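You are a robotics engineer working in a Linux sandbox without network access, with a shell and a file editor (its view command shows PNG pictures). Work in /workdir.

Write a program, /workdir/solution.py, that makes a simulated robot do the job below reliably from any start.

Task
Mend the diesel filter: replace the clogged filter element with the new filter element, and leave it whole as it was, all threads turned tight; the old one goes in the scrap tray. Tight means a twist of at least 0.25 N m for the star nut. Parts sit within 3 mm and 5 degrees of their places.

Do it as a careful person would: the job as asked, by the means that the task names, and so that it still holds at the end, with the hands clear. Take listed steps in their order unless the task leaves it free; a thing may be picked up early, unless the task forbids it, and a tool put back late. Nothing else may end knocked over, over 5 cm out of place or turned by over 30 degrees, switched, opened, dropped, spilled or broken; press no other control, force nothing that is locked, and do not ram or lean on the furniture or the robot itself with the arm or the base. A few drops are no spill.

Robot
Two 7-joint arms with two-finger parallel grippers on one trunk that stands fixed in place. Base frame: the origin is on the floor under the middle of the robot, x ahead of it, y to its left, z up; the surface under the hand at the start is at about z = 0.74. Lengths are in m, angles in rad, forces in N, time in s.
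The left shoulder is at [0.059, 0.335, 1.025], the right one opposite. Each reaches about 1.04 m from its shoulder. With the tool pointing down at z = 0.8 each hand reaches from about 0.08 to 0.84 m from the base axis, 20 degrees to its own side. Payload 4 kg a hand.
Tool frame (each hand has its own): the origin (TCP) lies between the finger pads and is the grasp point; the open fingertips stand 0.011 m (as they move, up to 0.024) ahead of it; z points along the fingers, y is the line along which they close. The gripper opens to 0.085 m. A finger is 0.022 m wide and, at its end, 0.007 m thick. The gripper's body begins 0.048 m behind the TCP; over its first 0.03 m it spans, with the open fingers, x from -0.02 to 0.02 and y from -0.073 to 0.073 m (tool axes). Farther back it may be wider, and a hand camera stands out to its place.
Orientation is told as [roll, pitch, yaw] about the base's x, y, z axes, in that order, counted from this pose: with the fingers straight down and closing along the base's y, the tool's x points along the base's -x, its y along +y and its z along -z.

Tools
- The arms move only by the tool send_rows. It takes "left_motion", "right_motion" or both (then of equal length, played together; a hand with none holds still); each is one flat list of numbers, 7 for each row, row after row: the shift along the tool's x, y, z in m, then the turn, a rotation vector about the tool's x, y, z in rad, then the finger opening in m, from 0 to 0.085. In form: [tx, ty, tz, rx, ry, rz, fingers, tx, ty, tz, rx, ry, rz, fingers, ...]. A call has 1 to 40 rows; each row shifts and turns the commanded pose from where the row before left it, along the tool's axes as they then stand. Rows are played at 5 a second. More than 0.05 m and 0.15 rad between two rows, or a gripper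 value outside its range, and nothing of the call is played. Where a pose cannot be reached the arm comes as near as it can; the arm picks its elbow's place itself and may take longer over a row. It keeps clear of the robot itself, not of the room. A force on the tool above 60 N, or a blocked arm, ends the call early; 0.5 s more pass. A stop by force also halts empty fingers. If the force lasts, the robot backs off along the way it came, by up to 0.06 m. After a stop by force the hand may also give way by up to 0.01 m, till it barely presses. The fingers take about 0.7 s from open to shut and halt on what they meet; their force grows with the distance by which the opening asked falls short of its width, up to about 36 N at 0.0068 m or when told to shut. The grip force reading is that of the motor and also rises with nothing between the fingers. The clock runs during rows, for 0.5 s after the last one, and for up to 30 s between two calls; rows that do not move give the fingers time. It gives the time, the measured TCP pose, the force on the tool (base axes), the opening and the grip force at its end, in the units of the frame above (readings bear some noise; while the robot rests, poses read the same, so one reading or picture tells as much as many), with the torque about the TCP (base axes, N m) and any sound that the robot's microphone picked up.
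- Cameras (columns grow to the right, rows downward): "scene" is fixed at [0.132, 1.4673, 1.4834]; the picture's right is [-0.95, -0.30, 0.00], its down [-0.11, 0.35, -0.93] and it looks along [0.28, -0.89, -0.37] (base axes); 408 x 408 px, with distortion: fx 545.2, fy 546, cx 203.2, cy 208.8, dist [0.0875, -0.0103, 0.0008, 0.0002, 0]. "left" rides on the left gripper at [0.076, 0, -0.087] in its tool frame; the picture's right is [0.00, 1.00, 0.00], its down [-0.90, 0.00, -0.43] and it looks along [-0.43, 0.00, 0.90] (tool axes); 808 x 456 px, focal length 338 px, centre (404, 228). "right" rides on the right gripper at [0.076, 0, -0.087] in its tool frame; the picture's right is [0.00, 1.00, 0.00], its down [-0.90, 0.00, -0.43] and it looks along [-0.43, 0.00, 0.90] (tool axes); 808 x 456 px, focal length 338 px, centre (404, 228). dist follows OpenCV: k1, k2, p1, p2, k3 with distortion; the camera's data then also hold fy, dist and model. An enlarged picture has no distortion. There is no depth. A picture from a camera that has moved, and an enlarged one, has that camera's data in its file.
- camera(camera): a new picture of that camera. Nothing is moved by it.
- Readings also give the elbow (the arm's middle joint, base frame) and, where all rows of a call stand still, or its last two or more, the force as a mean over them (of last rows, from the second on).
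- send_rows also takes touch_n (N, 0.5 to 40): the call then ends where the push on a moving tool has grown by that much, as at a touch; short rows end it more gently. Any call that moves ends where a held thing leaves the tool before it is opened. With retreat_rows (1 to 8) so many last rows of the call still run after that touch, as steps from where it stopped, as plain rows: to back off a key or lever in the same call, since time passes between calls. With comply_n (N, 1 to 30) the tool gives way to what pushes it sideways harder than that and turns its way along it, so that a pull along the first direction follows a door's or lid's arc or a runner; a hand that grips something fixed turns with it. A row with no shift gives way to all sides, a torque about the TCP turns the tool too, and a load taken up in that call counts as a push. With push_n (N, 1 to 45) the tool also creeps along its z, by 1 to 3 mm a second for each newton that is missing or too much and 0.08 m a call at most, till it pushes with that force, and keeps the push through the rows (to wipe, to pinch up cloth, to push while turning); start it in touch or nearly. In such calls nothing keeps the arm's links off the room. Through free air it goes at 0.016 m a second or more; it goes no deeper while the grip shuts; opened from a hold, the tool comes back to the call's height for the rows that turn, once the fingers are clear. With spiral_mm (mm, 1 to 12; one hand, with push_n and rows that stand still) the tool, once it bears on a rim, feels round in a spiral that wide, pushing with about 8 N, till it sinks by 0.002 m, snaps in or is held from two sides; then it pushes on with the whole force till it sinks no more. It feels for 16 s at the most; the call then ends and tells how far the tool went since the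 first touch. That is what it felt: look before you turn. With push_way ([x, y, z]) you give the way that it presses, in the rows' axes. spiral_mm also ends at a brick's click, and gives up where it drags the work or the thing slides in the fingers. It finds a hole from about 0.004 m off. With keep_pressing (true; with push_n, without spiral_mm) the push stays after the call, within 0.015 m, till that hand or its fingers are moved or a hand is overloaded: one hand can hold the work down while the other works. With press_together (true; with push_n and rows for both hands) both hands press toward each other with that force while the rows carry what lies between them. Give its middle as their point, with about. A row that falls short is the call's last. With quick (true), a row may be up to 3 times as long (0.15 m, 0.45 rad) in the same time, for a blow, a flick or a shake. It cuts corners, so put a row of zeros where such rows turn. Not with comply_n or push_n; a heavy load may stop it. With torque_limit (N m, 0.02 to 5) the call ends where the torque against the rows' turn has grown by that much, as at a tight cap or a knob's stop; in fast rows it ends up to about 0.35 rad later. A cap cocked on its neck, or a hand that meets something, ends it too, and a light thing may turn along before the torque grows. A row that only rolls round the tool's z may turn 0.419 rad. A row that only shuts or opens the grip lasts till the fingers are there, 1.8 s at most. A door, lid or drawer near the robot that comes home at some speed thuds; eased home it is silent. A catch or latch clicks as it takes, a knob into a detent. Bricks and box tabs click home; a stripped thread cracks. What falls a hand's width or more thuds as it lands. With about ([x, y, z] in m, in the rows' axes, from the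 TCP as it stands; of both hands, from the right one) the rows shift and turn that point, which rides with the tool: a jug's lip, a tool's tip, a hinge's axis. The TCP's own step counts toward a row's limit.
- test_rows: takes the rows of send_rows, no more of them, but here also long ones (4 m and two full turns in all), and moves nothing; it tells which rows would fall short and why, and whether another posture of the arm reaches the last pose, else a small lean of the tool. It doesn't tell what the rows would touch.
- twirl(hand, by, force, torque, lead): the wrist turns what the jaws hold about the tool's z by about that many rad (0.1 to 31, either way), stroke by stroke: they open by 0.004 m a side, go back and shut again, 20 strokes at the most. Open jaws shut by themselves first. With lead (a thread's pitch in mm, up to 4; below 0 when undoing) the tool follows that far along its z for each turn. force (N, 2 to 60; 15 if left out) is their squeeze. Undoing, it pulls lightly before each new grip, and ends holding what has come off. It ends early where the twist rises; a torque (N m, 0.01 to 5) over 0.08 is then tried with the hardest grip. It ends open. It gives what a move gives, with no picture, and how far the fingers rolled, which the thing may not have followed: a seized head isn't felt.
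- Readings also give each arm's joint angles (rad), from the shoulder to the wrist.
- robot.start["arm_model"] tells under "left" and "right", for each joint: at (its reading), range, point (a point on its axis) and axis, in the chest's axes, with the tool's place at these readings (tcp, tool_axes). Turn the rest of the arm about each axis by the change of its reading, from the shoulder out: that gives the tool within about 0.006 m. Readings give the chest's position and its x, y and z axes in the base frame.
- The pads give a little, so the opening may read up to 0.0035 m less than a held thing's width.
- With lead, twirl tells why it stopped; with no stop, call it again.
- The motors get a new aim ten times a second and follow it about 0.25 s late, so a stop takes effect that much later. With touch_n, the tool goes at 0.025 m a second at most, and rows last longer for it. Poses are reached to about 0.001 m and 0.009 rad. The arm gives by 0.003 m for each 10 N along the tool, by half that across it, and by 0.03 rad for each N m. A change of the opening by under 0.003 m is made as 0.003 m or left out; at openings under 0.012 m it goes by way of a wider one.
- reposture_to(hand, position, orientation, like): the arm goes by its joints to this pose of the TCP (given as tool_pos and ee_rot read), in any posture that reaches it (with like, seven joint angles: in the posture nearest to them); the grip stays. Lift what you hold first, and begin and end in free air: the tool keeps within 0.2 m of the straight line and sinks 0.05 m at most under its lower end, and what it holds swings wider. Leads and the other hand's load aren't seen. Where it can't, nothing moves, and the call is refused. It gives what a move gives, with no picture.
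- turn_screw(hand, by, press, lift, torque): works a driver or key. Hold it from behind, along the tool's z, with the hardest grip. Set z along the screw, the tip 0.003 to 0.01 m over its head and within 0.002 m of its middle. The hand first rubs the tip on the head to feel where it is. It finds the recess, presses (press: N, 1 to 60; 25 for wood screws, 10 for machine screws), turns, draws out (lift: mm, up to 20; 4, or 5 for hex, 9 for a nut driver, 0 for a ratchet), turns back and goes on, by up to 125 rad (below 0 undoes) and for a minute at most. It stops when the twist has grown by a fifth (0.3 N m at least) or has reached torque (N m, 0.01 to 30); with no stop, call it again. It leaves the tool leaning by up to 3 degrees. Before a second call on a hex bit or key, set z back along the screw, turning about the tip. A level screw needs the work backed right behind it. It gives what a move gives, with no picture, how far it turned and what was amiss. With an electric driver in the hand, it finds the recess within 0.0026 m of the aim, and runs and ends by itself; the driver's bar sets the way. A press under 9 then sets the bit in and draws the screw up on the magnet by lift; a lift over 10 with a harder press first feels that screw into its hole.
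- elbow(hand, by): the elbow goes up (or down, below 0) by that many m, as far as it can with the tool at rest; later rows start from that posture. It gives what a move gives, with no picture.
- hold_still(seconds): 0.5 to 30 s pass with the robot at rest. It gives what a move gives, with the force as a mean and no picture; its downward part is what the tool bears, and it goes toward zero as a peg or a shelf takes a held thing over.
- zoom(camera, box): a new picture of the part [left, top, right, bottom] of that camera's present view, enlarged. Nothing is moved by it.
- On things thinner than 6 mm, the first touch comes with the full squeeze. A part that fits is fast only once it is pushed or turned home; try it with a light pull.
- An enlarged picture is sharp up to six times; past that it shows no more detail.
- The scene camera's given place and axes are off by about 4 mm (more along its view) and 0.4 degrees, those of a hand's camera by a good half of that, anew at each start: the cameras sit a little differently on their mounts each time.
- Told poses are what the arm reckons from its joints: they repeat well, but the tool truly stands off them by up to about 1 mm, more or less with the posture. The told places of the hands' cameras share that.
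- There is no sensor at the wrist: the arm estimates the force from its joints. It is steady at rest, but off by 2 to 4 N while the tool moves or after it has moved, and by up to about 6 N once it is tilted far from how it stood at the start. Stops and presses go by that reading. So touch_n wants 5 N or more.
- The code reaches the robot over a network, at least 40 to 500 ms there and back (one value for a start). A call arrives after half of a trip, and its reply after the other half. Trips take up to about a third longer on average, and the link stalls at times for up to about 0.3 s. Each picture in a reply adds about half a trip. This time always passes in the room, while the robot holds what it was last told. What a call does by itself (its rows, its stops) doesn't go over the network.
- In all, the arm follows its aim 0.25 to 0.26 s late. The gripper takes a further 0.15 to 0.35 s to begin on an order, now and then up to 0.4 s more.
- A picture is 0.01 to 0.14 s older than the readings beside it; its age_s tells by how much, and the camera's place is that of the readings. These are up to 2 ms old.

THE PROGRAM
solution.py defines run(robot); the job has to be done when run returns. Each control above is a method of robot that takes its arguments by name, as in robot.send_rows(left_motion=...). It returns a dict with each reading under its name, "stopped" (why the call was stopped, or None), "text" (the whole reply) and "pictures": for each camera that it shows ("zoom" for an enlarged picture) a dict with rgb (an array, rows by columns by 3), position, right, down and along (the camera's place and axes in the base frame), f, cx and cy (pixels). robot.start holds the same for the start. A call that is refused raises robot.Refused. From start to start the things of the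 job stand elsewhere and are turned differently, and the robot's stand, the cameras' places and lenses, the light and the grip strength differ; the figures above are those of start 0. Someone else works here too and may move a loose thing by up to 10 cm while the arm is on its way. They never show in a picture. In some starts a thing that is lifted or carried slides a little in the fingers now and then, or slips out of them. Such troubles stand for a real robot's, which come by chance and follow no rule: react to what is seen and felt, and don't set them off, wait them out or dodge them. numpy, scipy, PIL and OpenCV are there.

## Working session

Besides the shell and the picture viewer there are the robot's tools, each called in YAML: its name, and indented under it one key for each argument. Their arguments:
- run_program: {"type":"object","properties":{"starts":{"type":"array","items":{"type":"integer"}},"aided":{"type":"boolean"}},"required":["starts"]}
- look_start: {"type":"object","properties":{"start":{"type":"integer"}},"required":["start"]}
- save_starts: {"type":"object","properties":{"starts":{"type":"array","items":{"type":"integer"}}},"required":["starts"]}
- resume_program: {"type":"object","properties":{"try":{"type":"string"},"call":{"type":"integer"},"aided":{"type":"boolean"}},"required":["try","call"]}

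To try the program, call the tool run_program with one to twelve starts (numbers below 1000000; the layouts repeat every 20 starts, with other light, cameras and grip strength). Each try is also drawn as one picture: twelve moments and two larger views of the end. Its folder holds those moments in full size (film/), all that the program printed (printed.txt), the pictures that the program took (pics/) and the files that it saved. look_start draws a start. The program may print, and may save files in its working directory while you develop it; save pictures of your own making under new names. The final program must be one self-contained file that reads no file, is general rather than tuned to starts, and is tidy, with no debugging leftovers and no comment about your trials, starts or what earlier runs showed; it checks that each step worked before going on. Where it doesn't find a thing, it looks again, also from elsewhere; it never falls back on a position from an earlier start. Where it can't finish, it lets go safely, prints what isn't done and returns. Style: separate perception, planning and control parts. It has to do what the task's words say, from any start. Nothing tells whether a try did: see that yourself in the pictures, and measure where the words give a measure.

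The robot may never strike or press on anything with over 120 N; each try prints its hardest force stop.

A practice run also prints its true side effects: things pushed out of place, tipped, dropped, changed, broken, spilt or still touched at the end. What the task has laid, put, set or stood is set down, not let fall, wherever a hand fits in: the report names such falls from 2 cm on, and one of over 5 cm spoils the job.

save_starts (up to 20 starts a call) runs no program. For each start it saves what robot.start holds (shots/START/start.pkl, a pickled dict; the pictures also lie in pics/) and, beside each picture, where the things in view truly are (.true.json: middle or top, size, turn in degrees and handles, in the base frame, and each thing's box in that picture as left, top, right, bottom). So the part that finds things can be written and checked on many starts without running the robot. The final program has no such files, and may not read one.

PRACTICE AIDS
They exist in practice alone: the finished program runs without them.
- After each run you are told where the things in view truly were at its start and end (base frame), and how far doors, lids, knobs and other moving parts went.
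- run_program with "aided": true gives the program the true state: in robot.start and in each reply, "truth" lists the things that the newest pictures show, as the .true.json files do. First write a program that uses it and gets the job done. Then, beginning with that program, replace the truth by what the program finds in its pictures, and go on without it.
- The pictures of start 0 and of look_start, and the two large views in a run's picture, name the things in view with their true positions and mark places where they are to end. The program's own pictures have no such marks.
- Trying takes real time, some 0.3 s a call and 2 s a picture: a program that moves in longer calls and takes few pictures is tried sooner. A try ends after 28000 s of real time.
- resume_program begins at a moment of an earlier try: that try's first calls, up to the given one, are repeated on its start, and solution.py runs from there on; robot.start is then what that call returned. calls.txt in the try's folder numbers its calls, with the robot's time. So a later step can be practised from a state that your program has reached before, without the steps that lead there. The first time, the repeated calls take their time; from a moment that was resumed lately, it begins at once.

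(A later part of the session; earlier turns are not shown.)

run_program:
  starts: [60,61,62,63,64,65,66,67,68,69,70,71]
  aided: true

```text
start 60: the program ran to its end; ended at 508 s after 247 calls; force stops 0; side effects: none; picture: runs/028_start60/film.png
truly, at the start (base frame, m): new filter element middle [0.512, 0.211, 0.792], turned 2.0 degrees; filter dome middle [0.585, 0.07, 0.863], turned -90.0 degrees; star nut middle [0.585, 0.07, 0.918], turned -90.0 degrees; filter scrap top [0.585, -0.195, 0.756], turned -90.0 degrees; diesel filter bowl middle [0.585, 0.07, 0.834], turned -90.0 degrees; filter job board middle [0.655, 0.07, 0.746], turned -90.0 degrees
truly, at the end (base frame, m): filter dome middle [0.585, 0.071, 0.863], turned -88.0 degrees; star nut middle [0.585, 0.071, 0.918], turned 47.0 degrees; clogged filter element middle [0.585, -0.192, 0.796], turned -109.0 degrees; filter scrap top [0.585, -0.195, 0.756], turned -90.0 degrees; scrap tray middle [0.585, -0.195, 0.767], turned -90.0 degrees; diesel filter bowl middle [0.585, 0.07, 0.834], turned -90.0 degrees; filter job board middle [0.655, 0.07, 0.746], turned -90.0 degrees
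The filter is mended.

start 61: the program ran to its end; ended at 24 s after 13 calls; force stops 0; side effects: none; picture: runs/028_start61/film.png
truly, at the start (base frame, m): new filter element middle [0.476, 0.278, 0.792], turned -151.0 degrees; filter dome middle [0.535, 0.02, 0.863], turned -90.0 degrees; star nut middle [0.535, 0.02, 0.918], turned -90.0 degrees; filter scrap top [0.535, -0.245, 0.756], turned -90.0 degrees; scrap tray middle [0.535, -0.245, 0.767], turned -90.0 degrees; diesel filter bowl middle [0.535, 0.02, 0.834], turned -90.0 degrees; filter job board middle [0.605, 0.02, 0.746], turned -90.0 degrees
truly, at the end (base frame, m): new filter element middle [0.476, 0.278, 0.792], turned -151.0 degrees; filter dome middle [0.535, 0.02, 0.863], turned -90.0 degrees; star nut middle [0.535, 0.02, 0.918], turned -90.0 degrees; filter scrap top [0.535, -0.245, 0.756], turned -90.0 degrees; diesel filter bowl middle [0.535, 0.02, 0.834], turned -90.0 degrees; filter job board middle [0.605, 0.02, 0.746], turned -90.0 degrees; diesel filter leaflet middle [0.885, 0.02, 0.873], turned -90.0 degrees; scrap tray middle [0.535, -0.245, 0.767], turned -90.0 degrees
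Trying again: a pose was out of reach.
Trying again: a pose was out of reach.
Trying again: a pose was out of reach.
Trying again: a pose was out of reach.
Trying again: a pose was out of reach.
Stopped: a pose was out of reach. Not done: find the filter, the new element and the tray; take off the star nut; take off the dome; take off the pressure plate with its spring; put the clogged element in the scrap tray; fit the new element; fit the pressure plate; see that the spring sits on the pressure plate; fit the dome; screw the star nut tight; check that the clogged element is still in the tray.
The hand may not be clear: a pose was out of reach.

start 62: the program ran to its end; ended at 628 s after 282 calls; force stops 0; side effects: none; picture: runs/028_start62/film.png
truly, at the start (base frame, m): new filter element middle [0.466, 0.283, 0.792], turned -145.0 degrees; filter dome middle [0.535, 0.02, 0.863], turned -90.0 degrees; star nut middle [0.535, 0.02, 0.918], turned -90.0 degrees; filter scrap top [0.535, -0.245, 0.756], turned -90.0 degrees; scrap tray middle [0.535, -0.245, 0.767], turned -90.0 degrees; diesel filter bowl middle [0.535, 0.02, 0.834], turned -90.0 degrees; filter job board middle [0.605, 0.02, 0.746], turned -90.0 degrees
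truly, at the end (base frame, m): filter dome middle [0.534, -0.006, 0.863], turned -91.0 degrees; star nut middle [0.535, -0.006, 0.918], turned 36.0 degrees; clogged filter element middle [0.543, -0.243, 0.796], turned -149.0 degrees; filter scrap top [0.535, -0.245, 0.756], turned -90.0 degrees; diesel filter bowl middle [0.534, -0.006, 0.834], turned -98.0 degrees; scrap tray middle [0.535, -0.245, 0.767], turned -90.0 degrees; filter job board middle [0.605, 0.02, 0.746], turned -90.0 degrees
Trying again: a part slipped out of the fingers.
The filter is mended.

start 63: the program ran to its end; ended at 523 s after 253 calls; force stops 0; side effects: none; picture: runs/028_start63/film.png
truly, at the start (base frame, m): new filter element middle [0.45, 0.252, 0.792], turned -79.0 degrees; filter dome middle [0.535, 0.02, 0.863], turned -90.0 degrees; star nut middle [0.535, 0.019, 0.918], turned -90.0 degrees; filter scrap top [0.535, -0.245, 0.756], turned -90.0 degrees; scrap tray middle [0.535, -0.245, 0.767], turned -90.0 degrees; diesel filter bowl middle [0.535, 0.02, 0.834], turned -90.0 degrees
truly, at the end (base frame, m): filter dome middle [0.535, 0.02, 0.863], turned -89.0 degrees; star nut middle [0.536, 0.02, 0.918], turned 20.0 degrees; clogged filter element middle [0.54, -0.245, 0.796], turned -107.0 degrees; filter scrap top [0.535, -0.245, 0.756], turned -90.0 degrees; scrap tray middle [0.535, -0.245, 0.767], turned -90.0 degrees; diesel filter bowl middle [0.535, 0.019, 0.834], turned -90.0 degrees; filter job board middle [0.605, 0.02, 0.746], turned -90.0 degrees
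The filter is mended.

start 64: the program ran to its end; ended at 603 s after 248 calls; force stops 0; side effects: none; picture: runs/028_start64/film.png
truly, at the start (base frame, m): new filter element middle [0.58, 0.223, 0.792], turned 7.0 degrees; filter dome middle [0.635, 0.02, 0.863], turned -90.0 degrees; star nut middle [0.635, 0.02, 0.918], turned -90.0 degrees; filter scrap top [0.635, -0.245, 0.756], turned -90.0 degrees
truly, at the end (base frame, m): filter dome middle [0.635, 0.02, 0.863], turned -89.0 degrees; star nut middle [0.635, 0.021, 0.918], turned 42.0 degrees; clogged filter element middle [0.627, -0.237, 0.796], turned -107.0 degrees; filter scrap top [0.635, -0.245, 0.756], turned -90.0 degrees; diesel filter bowl middle [0.634, 0.02, 0.834], turned -90.0 degrees; scrap tray middle [0.635, -0.245, 0.767], turned -90.0 degrees; filter job board middle [0.705, 0.02, 0.746], turned -90.0 degrees
The filter is mended.

start 65: the program ran to its end; ended at 559 s after 276 calls; force stops 0; side effects: none; picture: runs/028_start65/film.png
truly, at the start (base frame, m): new filter element middle [0.449, 0.24, 0.792], turned -158.0 degrees; filter dome middle [0.535, 0.02, 0.863], turned -90.0 degrees; star nut middle [0.535, 0.02, 0.918], turned -90.0 degrees; filter scrap top [0.535, -0.245, 0.756], turned -90.0 degrees; diesel filter bowl middle [0.535, 0.02, 0.834], turned -90.0 degrees
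truly, at the end (base frame, m): filter dome middle [0.536, 0.019, 0.863], turned -90.0 degrees; star nut middle [0.536, 0.02, 0.918], turned 34.0 degrees; clogged filter element middle [0.541, -0.24, 0.796], turned -107.0 degrees; filter scrap top [0.535, -0.245, 0.756], turned -90.0 degrees; scrap tray middle [0.535, -0.245, 0.767], turned -90.0 degrees; diesel filter bowl middle [0.535, 0.019, 0.834], turned -90.0 degrees; filter job board middle [0.605, 0.02, 0.746], turned -90.0 degrees
Trying again: a part slipped out of the fingers.
The filter is mended.

start 66: the program ran to its end; ended at 566 s after 262 calls; force stops 0; side effects: none; picture: runs/028_start66/film.png
truly, at the start (base frame, m): new filter element middle [0.494, 0.304, 0.792], turned -121.0 degrees; filter dome middle [0.535, 0.02, 0.863], turned -90.0 degrees; star nut middle [0.535, 0.019, 0.918], turned -90.0 degrees; filter scrap top [0.535, -0.245, 0.756], turned -90.0 degrees; diesel filter bowl middle [0.535, 0.02, 0.834], turned -90.0 degrees
truly, at the end (base frame, m): filter dome middle [0.534, 0.022, 0.863], turned -89.0 degrees; star nut middle [0.534, 0.022, 0.918], turned 30.0 degrees; clogged filter element middle [0.528, -0.236, 0.796], turned -107.0 degrees; filter scrap top [0.535, -0.245, 0.756], turned -90.0 degrees; scrap tray middle [0.535, -0.245, 0.767], turned -90.0 degrees; diesel filter bowl middle [0.534, 0.021, 0.834], turned -90.0 degrees; filter job board middle [0.605, 0.02, 0.746], turned -90.0 degrees
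The filter is mended.

start 67: the program ran to its end; ended at 562 s after 246 calls; force stops 0; side effects: none; picture: runs/028_start67/film.png
truly, at the start (base frame, m): new filter element middle [0.609, 0.276, 0.792], turned -80.0 degrees; filter dome middle [0.635, 0.12, 0.863], turned -90.0 degrees; star nut middle [0.635, 0.12, 0.918], turned -90.0 degrees; filter scrap top [0.635, -0.145, 0.756], turned -90.0 degrees; scrap tray middle [0.635, -0.145, 0.767], turned -90.0 degrees; diesel filter bowl middle [0.635, 0.12, 0.834], turned -90.0 degrees
truly, at the end (base frame, m): filter dome middle [0.633, 0.123, 0.863], turned -97.0 degrees; star nut middle [0.633, 0.123, 0.918], turned 49.0 degrees; clogged filter element middle [0.636, -0.143, 0.796], turned -108.0 degrees; filter scrap top [0.635, -0.144, 0.756], turned -90.0 degrees; scrap tray middle [0.635, -0.144, 0.767], turned -90.0 degrees; diesel filter bowl middle [0.633, 0.123, 0.834], turned -91.0 degrees; filter job board middle [0.705, 0.121, 0.746], turned -90.0 degrees
The filter is mended.

start 68: the program ran to its end; ended at 502 s after 252 calls; force stops 0; side effects: none; picture: runs/028_start68/film.png
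truly, at the start (base frame, m): new filter element middle [0.515, 0.293, 0.792], turned -23.0 degrees; filter dome middle [0.535, 0.07, 0.863], turned -90.0 degrees; star nut middle [0.535, 0.069, 0.918], turned -90.0 degrees; filter scrap top [0.535, -0.195, 0.756], turned -90.0 degrees; diesel filter bowl middle [0.535, 0.07, 0.834], turned -90.0 degrees; filter job board middle [0.605, 0.07, 0.746], turned -90.0 degrees
truly, at the end (base frame, m): filter dome middle [0.534, 0.07, 0.863], turned -92.0 degrees; star nut middle [0.534, 0.071, 0.918], turned 38.0 degrees; clogged filter element middle [0.528, -0.186, 0.796], turned -108.0 degrees; filter scrap top [0.534, -0.195, 0.756], turned -90.0 degrees; scrap tray middle [0.534, -0.195, 0.767], turned -90.0 degrees; diesel filter bowl middle [0.534, 0.07, 0.834], turned -90.0 degrees; filter job board middle [0.605, 0.07, 0.746], turned -90.0 degrees
The filter is mended.

start 69: the program ran to its end; ended at 500 s after 247 calls; force stops 0; side effects: none; picture: runs/028_start69/film.png
truly, at the start (base frame, m): new filter element middle [0.544, 0.329, 0.792], turned -35.0 degrees; filter dome middle [0.585, 0.07, 0.863], turned -90.0 degrees; star nut middle [0.585, 0.069, 0.918], turned -90.0 degrees; filter scrap top [0.585, -0.195, 0.756], turned -90.0 degrees; scrap tray middle [0.585, -0.195, 0.767], turned -90.0 degrees; diesel filter bowl middle [0.585, 0.07, 0.834], turned -90.0 degrees
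truly, at the end (base frame, m): filter dome middle [0.584, 0.072, 0.863], turned -91.0 degrees; star nut middle [0.585, 0.072, 0.918], turned 40.0 degrees; clogged filter element middle [0.587, -0.192, 0.796], turned -108.0 degrees; filter scrap top [0.585, -0.195, 0.756], turned -90.0 degrees; scrap tray middle [0.585, -0.195, 0.767], turned -90.0 degrees; diesel filter bowl middle [0.584, 0.072, 0.834], turned -90.0 degrees; filter job board middle [0.655, 0.07, 0.746], turned -90.0 degrees
The filter is mended.

start 70: the program ran to its end; ended at 534 s after 252 calls; force stops 0; side effects: none; picture: runs/028_start70/film.png
truly, at the start (base frame, m): new filter element middle [0.497, 0.217, 0.792], turned -88.0 degrees; filter dome middle [0.585, 0.07, 0.863], turned -90.0 degrees; star nut middle [0.585, 0.069, 0.918], turned -90.0 degrees; filter scrap top [0.585, -0.195, 0.756], turned -90.0 degrees; scrap tray middle [0.585, -0.195, 0.767], turned -90.0 degrees; diesel filter bowl middle [0.585, 0.07, 0.834], turned -90.0 degrees
truly, at the end (base frame, m): filter dome middle [0.585, 0.07, 0.863], turned -96.0 degrees; star nut middle [0.585, 0.07, 0.918], turned 38.0 degrees; clogged filter element middle [0.59, -0.192, 0.796], turned -108.0 degrees; filter scrap top [0.585, -0.195, 0.756], turned -90.0 degrees; scrap tray middle [0.585, -0.195, 0.767], turned -90.0 degrees; diesel filter bowl middle [0.584, 0.07, 0.834], turned -90.0 degrees; filter job board middle [0.655, 0.07, 0.746], turned -90.0 degrees
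The filter is mended.

start 71: the program ran to its end; ended at 604 s after 293 calls; force stops 0; side effects: none; picture: runs/028_start71/film.png
truly, at the start (base frame, m): new filter element middle [0.569, 0.234, 0.792], turned 86.0 degrees; filter dome middle [0.635, 0.07, 0.863], turned -90.0 degrees; star nut middle [0.635, 0.069, 0.918], turned -90.0 degrees; filter scrap top [0.635, -0.195, 0.756], turned -90.0 degrees; scrap tray middle [0.635, -0.195, 0.767], turned -90.0 degrees; diesel filter bowl middle [0.635, 0.07, 0.834], turned -90.0 degrees
truly, at the end (base frame, m): new filter element middle [0.635, 0.07, 0.818], turned 76.0 degrees; pressure plate middle [0.636, 0.07, 0.864], turned 81.0 degrees; filter dome middle [0.685, 0.249, 0.794], turned -76.0 degrees; star nut middle [0.495, 0.084, 0.752], turned 45.0 degrees; clogged filter element middle [0.629, -0.192, 0.796], turned -104.0 degrees; filter scrap top [0.648, -0.195, 0.756], turned -90.0 degrees; scrap tray middle [0.648, -0.195, 0.767], turned -90.0 degrees; diesel filter bowl middle [0.635, 0.07, 0.834], turned -90.0 degrees
Trying again: a part slipped out of the fingers.
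Trying again: a part slipped out of the fingers.
Trying again: the fingers met something on the way to the pressure plate.
Trying again: the fingers met something on the way to the pressure plate.
Stopped: the spring was not found. Not done: see that the spring sits on the pressure plate; fit the dome; screw the star nut tight; check that the clogged element is still in the tray.
```

```bash
cd /workdir; ls; ls dev runs | head -150; wc -l src/*; cat dev/build.sh
```

```text
__pycache__
data
dev
pics
runs
shots
solution.py
src
start0
tab.py
dev:
base.py
build.sh
c1.py
c2.py
c3.py
c4.py
col.pkl
col.py
consts18.py
ds.py
e1.py
e2.py
e3.py
e4.py
e5.py
e6.py
e7.py
e8.py
e9.py
fal.py
geo.json
geo1.py
geo2.py
h1.py
inject.py
lg.sh
lib.py
mkinj.py
mock.py
mock0.py
mockall.sh
mont.py
mounts.pkl
old1
old2
old3
old4
rect.py
sh.py
sm.sh
starts.py
t1.py
t2.py
t3.py
t4.py
t5.py
t6.py
t7.py
t8.py
trace.py
tw.py
v.py

runs:
002_start5
003_start5
004_start5
005_start5
006_start5
007_start5
008_start0
008_start1
008_start13
008_start14
008_start3
008_start4
008_start7
008_start9
009_start13
009_start4
009_start7
009_start9
010_start0
010_start12
010_start14
010_start3
011_start1
011_start10
011_start11
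011_start15
011_start16
011_start17
011_start18
011_start2
011_start3
011_start4
011_start6
011_start8
012_start0
012_start18
012_start3
012_start4
013_start0
014_start18
015_start18
016_start18
017_start18
018_start1
018_start2
018_start6
018_start7
019_start1
020_start18
021_start18
022_start1
022_start3
022_start4
022_start6
023_start20
023_start25
023_start28
023_start29
023_start30
023_start31
023_start32
023_start33
023_start35
023_start36
023_start37
023_start39
027_start29
027_start31
027_start42
027_start44
027_start47
027_start48
027_start50
027_start53
027_start54
027_start56
027_start57
027_start58
028_start60
028_start61
028_start62
028_start63
028_start64
028_start65
028_start66
028_start67
028_start68
028_start69
028_start70
028_start71
  101 src/a_geometry.py
  220 src/b_models.py
  389 src/c_perception.py
  313 src/d_planning.py
  156 src/e_control.py
  595 src/f_job.py
 1774 total
#!/bin/bash
# build.sh [dev] [out]: concatenates src/*.py (and the tracing tail) into solution.py
cd /workdir; out=${2:-solution.py}
cat src/[a-f]_*.py > $out
[ "$1" = dev ] && cat dev/trace.py >> $out
python3 -m py_compile $out && wc -l $out
```

```bash
cd /workdir; cat src/a_geometry.py src/e_control.py
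```

```text
"""Mend the diesel filter: fit the new element and put the clogged one in the scrap tray.

The left arm does the work, guided by its hand camera; the right arm stands aside.
Sections: geometry, part models, perception, planning, control, the job.
Lengths are in metres and angles in radians, unless a name says otherwise.
"""
from dataclasses import dataclass, replace
from functools import cache
from itertools import chain, islice, product

import cv2
import numpy as np
from scipy.optimize import least_squares
from scipy.spatial.transform import Rotation

# ======================================================================================
# Geometry
# ======================================================================================

MM = 0.001
TURN = 2 * np.pi
UP = np.array([0.0, 0.0, 1.0])
TOOL_DOWN = np.diag([-1.0, 1.0, -1.0])


def rotation(vector):
    return Rotation.from_rotvec(vector).as_matrix()


def rotation_vector(matrix):
    return Rotation.from_matrix(matrix).as_rotvec()


def unit(vectors):
    return vectors / np.maximum(np.linalg.norm(vectors, axis=-1, keepdims=True), 1e-12)


def at_height(point, z):
    return np.array([point[0], point[1], z])


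def flat_distance(a, b):
    return float(np.hypot(a[0] - b[0], a[1] - b[1]))


def nearest_angle(angle, near, period=TURN):
    """The angle that equals `angle` up to whole periods and lies closest to `near`."""
    return angle + period * np.round((near - angle) / period)


class Pose:
    """A place `p` and axes `R`."""

    def __init__(self, p, R=np.eye(3)):
        self.p = np.array(p, float)
        self.R = np.array(R, float)

    @staticmethod
    def upright(p, yaw=0.0):
        return Pose(p, rotation(yaw * UP))

    @staticmethod
    def of_tool(p, yaw, tilt=0.0):
        """Fingers down, then leaned by `tilt` towards the heading `yaw`."""
        return Pose(p, rotation(yaw * UP) @ rotation([0, -tilt, 0]) @ TOOL_DOWN)

    @property
    def yaw(self):
        return float(np.arctan2(-self.R[0, 1], self.R[1, 1]))

    @property
    def lean(self):
        return float(np.arccos(np.clip(self.R[2, 2], -1, 1)))

    @property
    def is_fallen(self):
        return self.lean > 0.6

    def to_world(self, points):
        return np.asarray(points) @ self.R.T + self.p

    def to_local(self, points):
        return (np.asarray(points) - self.p) @ self.R

    def inverse(self):
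        return Pose(-self.p @ self.R, self.R.T)

    def __matmul__(self, other):
        return Pose(self.to_world(other.p), self.R @ other.R)

    def shifted(self, shift):
        return Pose(self.p + shift, self.R)

    def at_height(self, z):
        return Pose(at_height(self.p, z), self.R)

    def nudged(self, change):
        """Shifted by change[:3] and turned in place by the rotation vector change[3:]."""
        return Pose(self.p + change[:3], rotation(change[3:]) @ self.R)


# ======================================================================================
# Control
# ======================================================================================

class Setback(Exception):
    """A step didn't work, and may be tried again."""


class Unfinished(Exception):
    """The job can't go on."""


class Arm:
    """Moves one arm by rows, and keeps track of the pose that it was last told (`aim`)."""

    MOST_ROWS = 40
    ROW_DECIMALS = 4    # the robot rounds each row to this many
    ROW_TURN = 0.14
    ROW_ROLL = 0.41     # allowed for a plain roll, in which the TCP sways by no more than ROW_SWAY
    ROW_SWAY = 1.2 * MM

    def __init__(self, robot, side):
        self.robot, self.side = robot, side
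        self.reading = robot.start
        self.aim = self.pose
        self.opening = min(self.width, FULL_OPENING)

    def _read(self, name):
        return self.reading[f"{self.side}_{name}"]

    @property
    def pose(self):
        return Pose(self._read("tool_pos"), Rotation.from_euler("xyz", self._read("ee_rot")).as_matrix() @ TOOL_DOWN)

    @property
    def width(self):
        return self._read("width")

    @property
    def twist(self):
        """The torque about the vertical that resists a clockwise turn."""
        return self._read("moment")[2]

    @property
    def yaw(self):
        """The aim's yaw, with whole turns counted as the last joint is wound."""
        return nearest_angle(self.aim.yaw, self._yaw_at(self.aim.p, self._read("joint angles")[-1]))

    @property
    def turn(self):
        """How far the wrist is turned from the middle of its range."""
        return self.yaw - self._yaw_at(self.aim.p, 0.0)

    def _yaw_at(self, point, last_joint):
        return heading(point, self.side) + (TURN / 2 - last_joint) * (1 if self.side == "left" else -1)

    def _rows(self, poses, pivot=Pose(0 * UP)):
        """The rows that lead from the aim through these poses, and the aim that they leave."""
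        aim, motion = self.aim, []
        for pose in poses:
            step = (aim @ pivot).inverse() @ pose @ pivot
            row = np.round([*step.p, *rotation_vector(step.R)], self.ROW_DECIMALS)
            aim = aim @ pivot @ Pose(row[:3], rotation(row[3:])) @ pivot.inverse()
            motion += [*row.tolist(), float(self.opening)]
        return {f"{self.side}_motion": motion}, aim

    def _play(self, poses, **options):
        """Plays a row for each pose. Tells whether the touch or twist asked for stopped them."""
        for first in range(0, len(poses), self.MOST_ROWS):
            rows, aim = self._rows(poses[first:first + self.MOST_ROWS], Pose(options.get("about", 0 * UP)))
            self.reading = self.robot.send_rows(**rows, **options)
            stopped = self.reading["stopped"] or ""
            fell_short = "out of reach" in self.reading["text"]
            self.aim = self.pose if stopped or fell_short or "push_n" in options else aim
            if "left the tool" in stopped:
                raise Setback("a part slipped out of the fingers")
            if fell_short or "its limit" in stopped or (stopped and not options):
                raise Setback("the arm was blocked" if stopped else "a pose was out of reach")
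            if stopped:
                return True
        return False

    def _line(self, start, start_yaw, target, step):
        """Poses along the straight line to the target, turning the way that the wrist can."""
        turn = nearest_angle(target.yaw, start_yaw if self._keeps_yaw(start, target) else self._yaw_at(target.p, 0.0))
        turn -= start_yaw
        start_lean = rotation(-start_yaw * UP) @ start.R
        lean = rotation_vector(start_lean.T @ rotation(-target.yaw * UP) @ target.R)
        shift = target.p - start.p
        count = int(np.ceil(max(np.linalg.norm(shift) / step, (abs(turn) + np.linalg.norm(lean)) / self.ROW_TURN, 1)))
        return [Pose(start.p + share * shift,
                     rotation((start_yaw + share * turn) * UP) @ start_lean @ rotation(share * lean))
                for share in np.arange(1, count + 1) / count], start_yaw + turn

    @staticmethod
    def _keeps_yaw(start, target):
        return abs(nearest_angle(target.yaw - start.yaw, 0)) < 0.1

    def _path(self, corners, step):
        poses, start, yaw = [], self.aim, self.yaw
        for corner in corners:
            line, yaw = self._line(start, yaw, corner, step)
            if is_far(start, corner):
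                line[:-1] = [within_reach(pose, self.side) for pose in line[:-1]]
            poses += line + [corner] * bool(corner is corners[-1] or corner.p[2] > start.p[2] + 5 * MM)
            start = corner
        return poses

    def can_move(self, *corners):
        """Whether the arm could go through these poses. Nothing is moved."""
        poses = self._path(corners, 0.03)
        rows, _ = self._rows([chunk[-1] for chunk in np.array_split(poses, min(len(poses), self.MOST_ROWS))])
        try:
            return "every row is in reach" in self.robot.test_rows(**rows)["text"]
        except self.robot.Refused:
            return False

    def move(self, *corners, step=0.025):
        """Goes through these poses along straight lines, and comes to rest at the last one."""
        self._play(self._path(corners, step))
        if np.linalg.norm(self.pose.p - self.aim.p) > 4 * MM:
            self.aim = self.pose

    def feel(self, target, force, step=4 * MM):
        """Goes slowly towards the target till it meets this force. Tells whether it did."""
        return self._play(self._line(self.aim, self.yaw, target, step)[0], touch_n=force)

    def rise_to(self, height):
        if self.aim.p[2] < height - MM:
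            self.move(self.aim.at_height(height))

    def travel(self, target, safe_height, step=0.03):
        self.move(*route(self.aim, target, safe_height), step=step)

    def set_fingers(self, opening):
        if abs(opening - self.opening) > MM:
            self.opening = opening
            self._play([self.aim])

    def roll(self, angle, pivot, advance=0.0, press=0.0, step=ROW_ROLL, **options):
        """Turns about the tool's z through the pivot (clockwise from above), advancing along it.
        For the time of the turn, the tool aims deeper by `press`."""
        pivot = np.round(pivot, self.ROW_DECIMALS)
        step = min(step, max(self.ROW_SWAY / max(np.linalg.norm(pivot), MM), self.ROW_TURN))
        count = max(int(np.ceil(abs(angle) / step)), 1)
        stages = [(share, press) for share in np.arange(0 if press else 1, count + 1) / count] + [(1, 0)] * bool(press)
        return self._play([self.aim @ Pose.upright(pivot + (share * advance + depth) * UP, share * angle) @ Pose(-pivot)
                           for share, depth in stages], about=pivot.tolist(), **options)

    def feel_for_hole(self):
        self._play([self.aim] * 2, push_n=7, spiral_mm=3)

    def wait(self, seconds):
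        self.reading = self.robot.hold_still(seconds=seconds)
```

```bash
cd /workdir; cat src/d_planning.py
```

```text
# ======================================================================================
# Planning
# ======================================================================================

SHOULDERS = {"left": np.array([0.059, 0.335, 1.025]), "right": np.array([0.059, -0.335, 1.025])}
WRIST_BEHIND_TCP = 0.31
WRIST_REACH = (0.31, 0.715)     # least and greatest distance of the wrist from the shoulder
WRIST_TURN = 2.8                # how far the last joint may be wound from its middle
GRASP_TURN = 2.48               # the same for a grasp, which may yet be turned to fit the nut's lobes
TRAY_TILT, TRAY_TURN = 0.55, -2.64      # the tray lies beyond the reach of an upright hand
TILT_RANGE = (-1.2, 0.75)       # of a hand near the bench: with its camera up, and down
PUTTING_TURNS = (0.9, -0.9, 1.2, -1.2, 0.6, -0.6, 1.5, -1.5, 1.9, -1.9, 0.0, 2.3, -2.3)
PAD_POINTS = sorted((np.array([x, 0, z]) * MM for x in (0, 4, -4, 8, -8) for z in (0, 4, 8, 12, 15)), key=np.linalg.norm)
TIPPING_HEIGHT = 1.0
STUD_CLEARANCE = 10 * MM
FULL_OPENING = 85 * MM


class Scene:
    """What is known of the bench: the filter, the parts mounted on it, and the loose things."""

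    def __init__(self, filter_pose):
        self.filter = filter_pose
        self.mounted = [OLD_ELEMENT, PLATE, DOME, NUT]
        self.board = None
        self.places = {part: self.seat(part) for part in self.mounted}
        self.obstacles = []     # posts where the hand met something unseen

    @property
    def stud_tip(self):
        return self.filter.p + BOWL.height * UP

    def seat(self, part):
        return Pose(self.filter.p + part.seat * UP)

    def move_filter(self, pose):
        self.filter = pose.at_height(self.filter.p[2])
        for part in self.mounted:
            self.places[part] = Pose(at_height(pose.p, self.places[part].p[2]), self.places[part].R)

    def remove(self, part):
        self.places.pop(part, None)
        if part in self.mounted:
            self.mounted.remove(part)

    def record(self, part, pose):
        self.remove(part)
        self.places[part] = pose
        if flat_distance(pose.p, self.filter.p) < 12 * MM:
            self.mounted.append(part)

    def is_seated(self, part):
        return part in self.mounted and abs(self.places[part].p[2] - self.seat(part).p[2]) < 2.2 * MM

    def loose(self, but=None):
        return [(part, pose) for part, pose in self.places.items() if part not in self.mounted and part is not but]

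    def screens(self, but=None):
        """The bodies that can hide the part `but` from a camera."""
        bodies = [Body(part.shape, pose) for part, pose in self.loose(but)]
        if but is not BOWL:
            bodies.append(Body(assembly([part for part in self.mounted if part is not but]).shape, self.filter))
        return bodies

    def posts(self, but, but_at=None):
        """Rows of (x, y, radius, top) for upright cylinders that enclose all things but one.
        The filter is left out where that one is on it."""
        posts = [part.post(pose) for part, pose in self.loose(but)]
        if but_at is None or flat_distance(but_at, self.filter.p) > 12 * MM:
            x, y, z = self.filter.p
            posts += [(x, y, DOME.radius, z + NUT.seat + NUT.height)]
            posts += [(*self.filter.to_world(point)[:2], radius, z + top) for point, radius, top in BOWL_POSTS]
        return np.array(posts + self.obstacles).reshape(-1, 4)

    def credit(self, part, pose):
        """How far to believe a sighting: not at all where the part would reach into something else,
        and less on the filter's base plate, whose fittings resemble small parts."""
        if part is TRAY or (flat_distance(pose.p, self.filter.p) < 4 * MM and not pose.is_fallen):
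            return 1.0
        posts, middle = self.posts(but=part), part.middle(pose)
        gaps = np.linalg.norm(posts[:, :2] - middle[:2], axis=1) - posts[:, 2]
        if np.any((gaps < 0) & (posts[:, 3] > middle[2] + 8 * MM)):
            return 0.0
        return 0.3 if depth_inside(BOWL, self.filter, middle) > 0 else 1.0

    def floor(self, points):
        """The height of the bench, the board or the filter's base plate under each point."""
        return (BENCH_HEIGHT + BOARD.height * (depth_inside(BOARD, self.board, points) > 0)
                + BASE_PLATE * (depth_inside(BOWL, self.filter, points) > 0))

    def is_scrapped(self):
        middle = OLD_ELEMENT.middle(self.places[OLD_ELEMENT])
        return depth_inside(TRAY, self.places[TRAY], middle) > 15 * MM and middle[2] < BOARD_TOP + 55 * MM


def depth_inside(part, pose, points):
    """How far each point lies inside the outline of a rectangular part; below 0 outside it."""
    return np.min(part.shape.loops[:, :2].max(0) - abs(pose.to_local(points)[..., :2]), -1)


def heading(point, side="left"):
    return float(np.arctan2(*(point - SHOULDERS[side])[1::-1]))


def within_reach(tool, side="left"):
    """The tool's pose, drawn level towards or away from the shoulder as far as reach demands."""
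    wrist = tool.p - WRIST_BEHIND_TCP * tool.R[:, 2] - SHOULDERS[side]
    level = at_height(wrist, 0)
    limits = np.sqrt(np.maximum(np.square(WRIST_REACH) - wrist[2] ** 2, 0.25 ** 2))
    return tool.shifted(unit(level) * np.clip(np.linalg.norm(level), *limits) - level)


def easy_yaw(point):
    """The yaw that leaves the last joint in the middle of its range."""
    return heading(point) + TURN / 2


def viewpoints(point):
    """Poses from which the hand camera overlooks this place and its surroundings."""
    for turn, height in ((0.0, 1.08), (-1.5, 1.03), (1.5, 1.03)):
        tool = within_reach(Pose.of_tool(at_height(point, height), easy_yaw(point) + turn))
        lean = np.cross(-UP, unit(at_height(point, BOARD_TOP) - tool.p))
        yield within_reach(Pose(tool.p, rotation(0.8 * lean) @ tool.R))


def sweep_points():
    """Places whose surroundings together cover the bench in front of the robot."""
    return [np.array([x, y, BENCH_HEIGHT]) for x, y in ((0.5, 0.1), (0.45, 0.4), (0.7, 0.2), (0.5, -0.2))]


def calibration_poses(scene):
    for turn, sideways, height in ((2.1, 0.02, 0.975), (0.0, -0.02, 0.995), (-2.1, 0.02, 0.975)):
        tool = Pose.of_tool(at_height(scene.filter.p, height), easy_yaw(scene.filter.p) + turn)
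        yield within_reach(tool.shifted(sideways * tool.R[:, 1]))


def aside_pose(scene, right_turn):
    """Where the right hand waits, with its wrist a little farther from its stop."""
    point = np.array([0.28, np.clip(scene.filter.p[1] - 0.42, -0.55, -0.25), 1.15])
    return Pose.of_tool(point, heading(point, "right") - TURN / 2 + np.clip(right_turn, -2.4, 2.4))


def open_width(part):
    return min(part.grip_width + 22 * MM, FULL_OPENING)


def tool_over(part, point, turn):
    """The tool at this point as it is held for the part, with the wrist turned so."""
    return Pose.of_tool(point, easy_yaw(point) + turn, TRAY_TILT if part is OLD_ELEMENT else 0.0)


def off_centre(part, pose, yaw):
    """How far along its y a tool at this yaw has the part's axis from the TCP."""
    return -NUT_OFF_CENTRE * np.cos(5 * (yaw + TURN / 4 - pose.yaw)) if part is NUT else 0.0


def grasp_pose(part, pose, turn):
    """The tool's pose for holding the part, with the wrist turned about so."""
    tool = tool_over(part, pose.to_world(part.grip_height * UP), turn)
    if part is NUT:
        tool = Pose.of_tool(tool.p, nearest_angle(pose.yaw - TURN / 4, tool.yaw, TURN / 10))
    return tool.shifted(-off_centre(part, pose, tool.yaw) * tool.R[:, 1])


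def pose_in_hand(part, pose, tool):
    """Where the part comes to lie in the tool's frame when the pads close on it."""
    local = tool.inverse() @ pose
    axes = rotation(np.cross(local.R[:, 2], unit(local.R[:, 2] * [1, 0, 1]))) @ local.R
    return Pose([local.p[0], off_centre(part, pose, tool.yaw), local.p[2]], axes)


def hand_balls(tool, opening):
    """Centres and radii of balls that fill the fingers, the hand, its camera and the wrist."""
    pad, tip = opening / 2 / MM, finger_reach(opening) / MM
    finger = [(9, pad + 3, tip - 2, 2.5), (-9, pad + 3, tip - 2, 2.5), (0, pad + 5, tip - 13, 13),
              (0, pad + 13, -20, 18), (0, 50, -60, 26)]
    balls = MM * np.array([(x, side * y, z, radius) for side in (1, -1) for x, y, z, radius in finger]
                          + [(80, 0, -95, 35)] + [(0, 0, -z, 50) for z in (100, 170, 240, 310)])
    return tool.to_world(balls[:, :3]), balls[:, 3]


def floor_clearance(scene, tool, opening):
    centres, radii = hand_balls(tool, opening)
    return float(np.min(centres[:, 2] - radii - scene.floor(centres)))


def hand_clearance(scene, tool, opening, posts):
    """The least gap between the hand and the posts; below 0 also under the floor or out of reach."""
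    centres, radii = hand_balls(tool, opening)
    beside = np.linalg.norm(centres[:, None, :2] - posts[:, :2], axis=-1) - posts[:, 2]
    above = centres[:, 2:] - posts[:, 3]
    gap = np.min(np.hypot(np.maximum(beside, 0), np.maximum(above, 0)) - radii[:, None], initial=1.0)
    margin = min(floor_clearance(scene, tool, opening), 12 * MM - flat_distance(within_reach(tool).p, tool.p))
    return gap if margin > 0 else min(gap, margin)


def choose_turn(scene, part, pose, wanted):
    """The wrist's turn at which the hand holds the part at this pose with room about it, and that room."""
    limit = max(GRASP_TURN, abs(wanted))
    turns = np.clip(wanted + np.linspace(-5, 5, 51), -limit, limit)
    posts = scene.posts(but=part, but_at=pose.p)
    gaps = np.array([hand_clearance(scene, grasp_pose(part, pose, turn), open_width(part), posts) for turn in turns])
    best = np.argmax(np.minimum(gaps, 20 * MM) - 2 * MM * abs(turns - wanted))
    return turns[best], gaps[best]


def tipping_headings(part, pose):
    """The headings along which the fingers can take the part to tip it about their closing axis."""
    if np.sin(pose.lean) > 0.45:
        askew = np.linspace(-1, 1, 5) * min(0.9, (FULL_OPENING - part.fallen.grip_width) / 0.06)
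        return np.arctan2(pose.R[1, 2], pose.R[0, 2]) + np.r_[askew, askew + TURN / 2]
    return np.arctan2(pose.R[1, 0], pose.R[0, 0]) + np.arange(10) * TURN / 10


def pinch_point(part, pose, closing_axis):
    """The point midway between the two places at which the pads meet a fallen part."""
    waist = star(0)[:, :3] if part is NUT else np.zeros((1, 3))
    points = pose.to_world(waist + part.fallen.grip_height * UP)
    return (points[np.argmax(points @ closing_axis)] + points[np.argmin(points @ closing_axis)]) / 2


def putting_pose(part, in_hand, spot, turn, tilt):
    """The tool's pose, so turned and tilted, that has the held part's lowest point on the spot."""
    axes = Pose.of_tool(spot, easy_yaw(spot) + turn, tilt).R
    return part.resting(axes @ in_hand.R, spot) @ in_hand.inverse()


def tipping_grasps(scene, part):
    """Yields (cost, grasp, end tilt): ways to take a loose part and tip it upright, or as nearly so
    as the wrist allows. Low parts are taken with the pads' lowest corners."""
    pose, model, posts = scene.places[part], part.fallen, scene.posts(but=part)
    for yaw, tilt in product(tipping_headings(part, pose), np.linspace(*TILT_RANGE, 14)):
        axes = Pose.of_tool(pose.p, yaw, tilt).R
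        lean = np.arctan2(pose.R[:2, 2] @ [np.cos(yaw), np.sin(yaw)], pose.R[2, 2])
        if abs(lean) > 2.6:
            lean = nearest_angle(lean, -np.pi * np.sign(tilt))
        end_tilt = np.clip(tilt + lean, *TILT_RANGE)
        pinch = pinch_point(part, pose, axes[:, 1])
        for on_pad in PAD_POINTS:
            grasp = Pose(pinch - axes @ on_pad, axes)
            if floor_clearance(scene, grasp, open_width(model)) < 1.5 * MM:
                continue
            in_hand = grasp.inverse() @ pose
            put = putting_pose(part, in_hand, 0 * UP, 0.0, end_tilt)
            centres, radii = hand_balls(put, model.grip_width)
            if min(floor_clearance(scene, grasp, model.grip_width), np.min(centres[:, 2] - radii)) > 1.5 * MM:
                gap = hand_clearance(scene, grasp, open_width(model), posts)
                if gap > 0:
                    effort = 0.1 * tilt ** 2 + 0.05 * end_tilt ** 2 + 10 * (np.linalg.norm(on_pad) - min(gap, 15 * MM))
                    yield (put @ in_hand).lean + abs(in_hand.R[1, 2]) + effort, grasp, end_tilt
                break


def tipping_plans(scene, part, spots):
    """Yields (grasp, poses for setting the part down on one of the spots) for each way to tip it, the best first."""
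    pose, posts = scene.places[part], scene.posts(but=part)
    for _, grasp, end_tilt in sorted(tipping_grasps(scene, part), key=lambda entry: entry[0]):
        in_hand = grasp.inverse() @ pose
        puts = [putting_pose(part, in_hand, spot, turn, end_tilt) for spot, turn in product(spots, PUTTING_TURNS)]
        yield grasp, [put for put in puts if hand_clearance(scene, put, open_width(part.fallen), posts) > 10 * MM]


def route(start, target, safe_height):
    """The corners of a way up, across at the safe height or above, and down to the target."""
    low_ends = [pose for pose in (start, target) if pose.p[2] < safe_height - MM and is_far(start, target)]
    return [within_reach(pose.at_height(safe_height)) for pose in low_ends] + [target]


def is_far(start, target):
    return flat_distance(start.p, target.p) > 15 * MM or np.linalg.norm(rotation_vector(start.R.T @ target.R)) > 0.5


def carrying_pose(part, in_hand, foot, turn):
    """The tool's pose that has the held part stand upright with its foot at this point."""
    axes = tool_over(part, foot, turn).R
    axis = axes @ in_hand.R[:, 2]
    axes = rotation(unit(np.cross(axis, UP)) * np.arccos(np.clip(axis[2], -1, 1))) @ axes
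    return Pose(foot - axes @ in_hand.p, axes)


def stud_view(scene, part, turn, holding):
    """The tool's pose for a look at the stud, from where the part will be brought to it."""
    tool = tool_over(part, scene.stud_tip + (STUD_CLEARANCE + part.grip_height) * UP, turn)
    return within_reach(tool.shifted(-45 * MM * holding * tool.R[:, 0]))


def parking_spots(scene, part, overview):
    """Level places of bare wood in sight near the filter, clear of all things, the best first."""
    x, y = np.meshgrid(*[np.arange(-0.4, 0.41, 0.01)] * 2)
    spots = at_height(scene.filter.p, BENCH_HEIGHT) + np.column_stack([x.ravel(), y.ravel(), 0 * x.ravel()])
    inside = depth_inside(BOARD, scene.board, spots)
    spots[inside > 0, 2] += BOARD.height
    reach = np.linalg.norm((spots - SHOULDERS["left"])[:, :2], axis=1)
    tray = scene.places[TRAY].p
    way_to_tray = tray + 0.13 * unit(SHOULDERS["left"] - tray)
    posts = np.vstack([scene.posts(but=part), [*way_to_tray[:2], 0.05, 0]])
    gap = np.min(np.linalg.norm(spots[:, None, :2] - posts[:, :2], axis=-1) - posts[:, 2], 1) - part.radius
    usable = ((gap > 30 * MM) & (abs(inside) > part.radius + 20 * MM) & (reach > 0.33)
              & (reach < max(flat_distance(scene.filter.p, SHOULDERS["left"]), 0.55)))
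    usable[usable] = overview.share("wood", spots[usable, None] + patch((15, 0), (30, 0), (45, 0)))[1] > 0.9
    merit = np.minimum(gap, 65 * MM) - 0.5 * np.linalg.norm((spots - scene.filter.p)[:, :2], axis=1)
    chosen = []
    while usable.any():
        chosen.append(spots[usable][merit[usable].argmax()])
        usable &= np.linalg.norm(spots - chosen[-1], axis=1) > 70 * MM
    return chosen


def scrap_spot(scene):
    tray = at_height(scene.places[TRAY].p, BOARD_TOP + TRAY_FLOOR)
    return tray + 12 * MM * unit(at_height(SHOULDERS["left"] - tray, 0))
```

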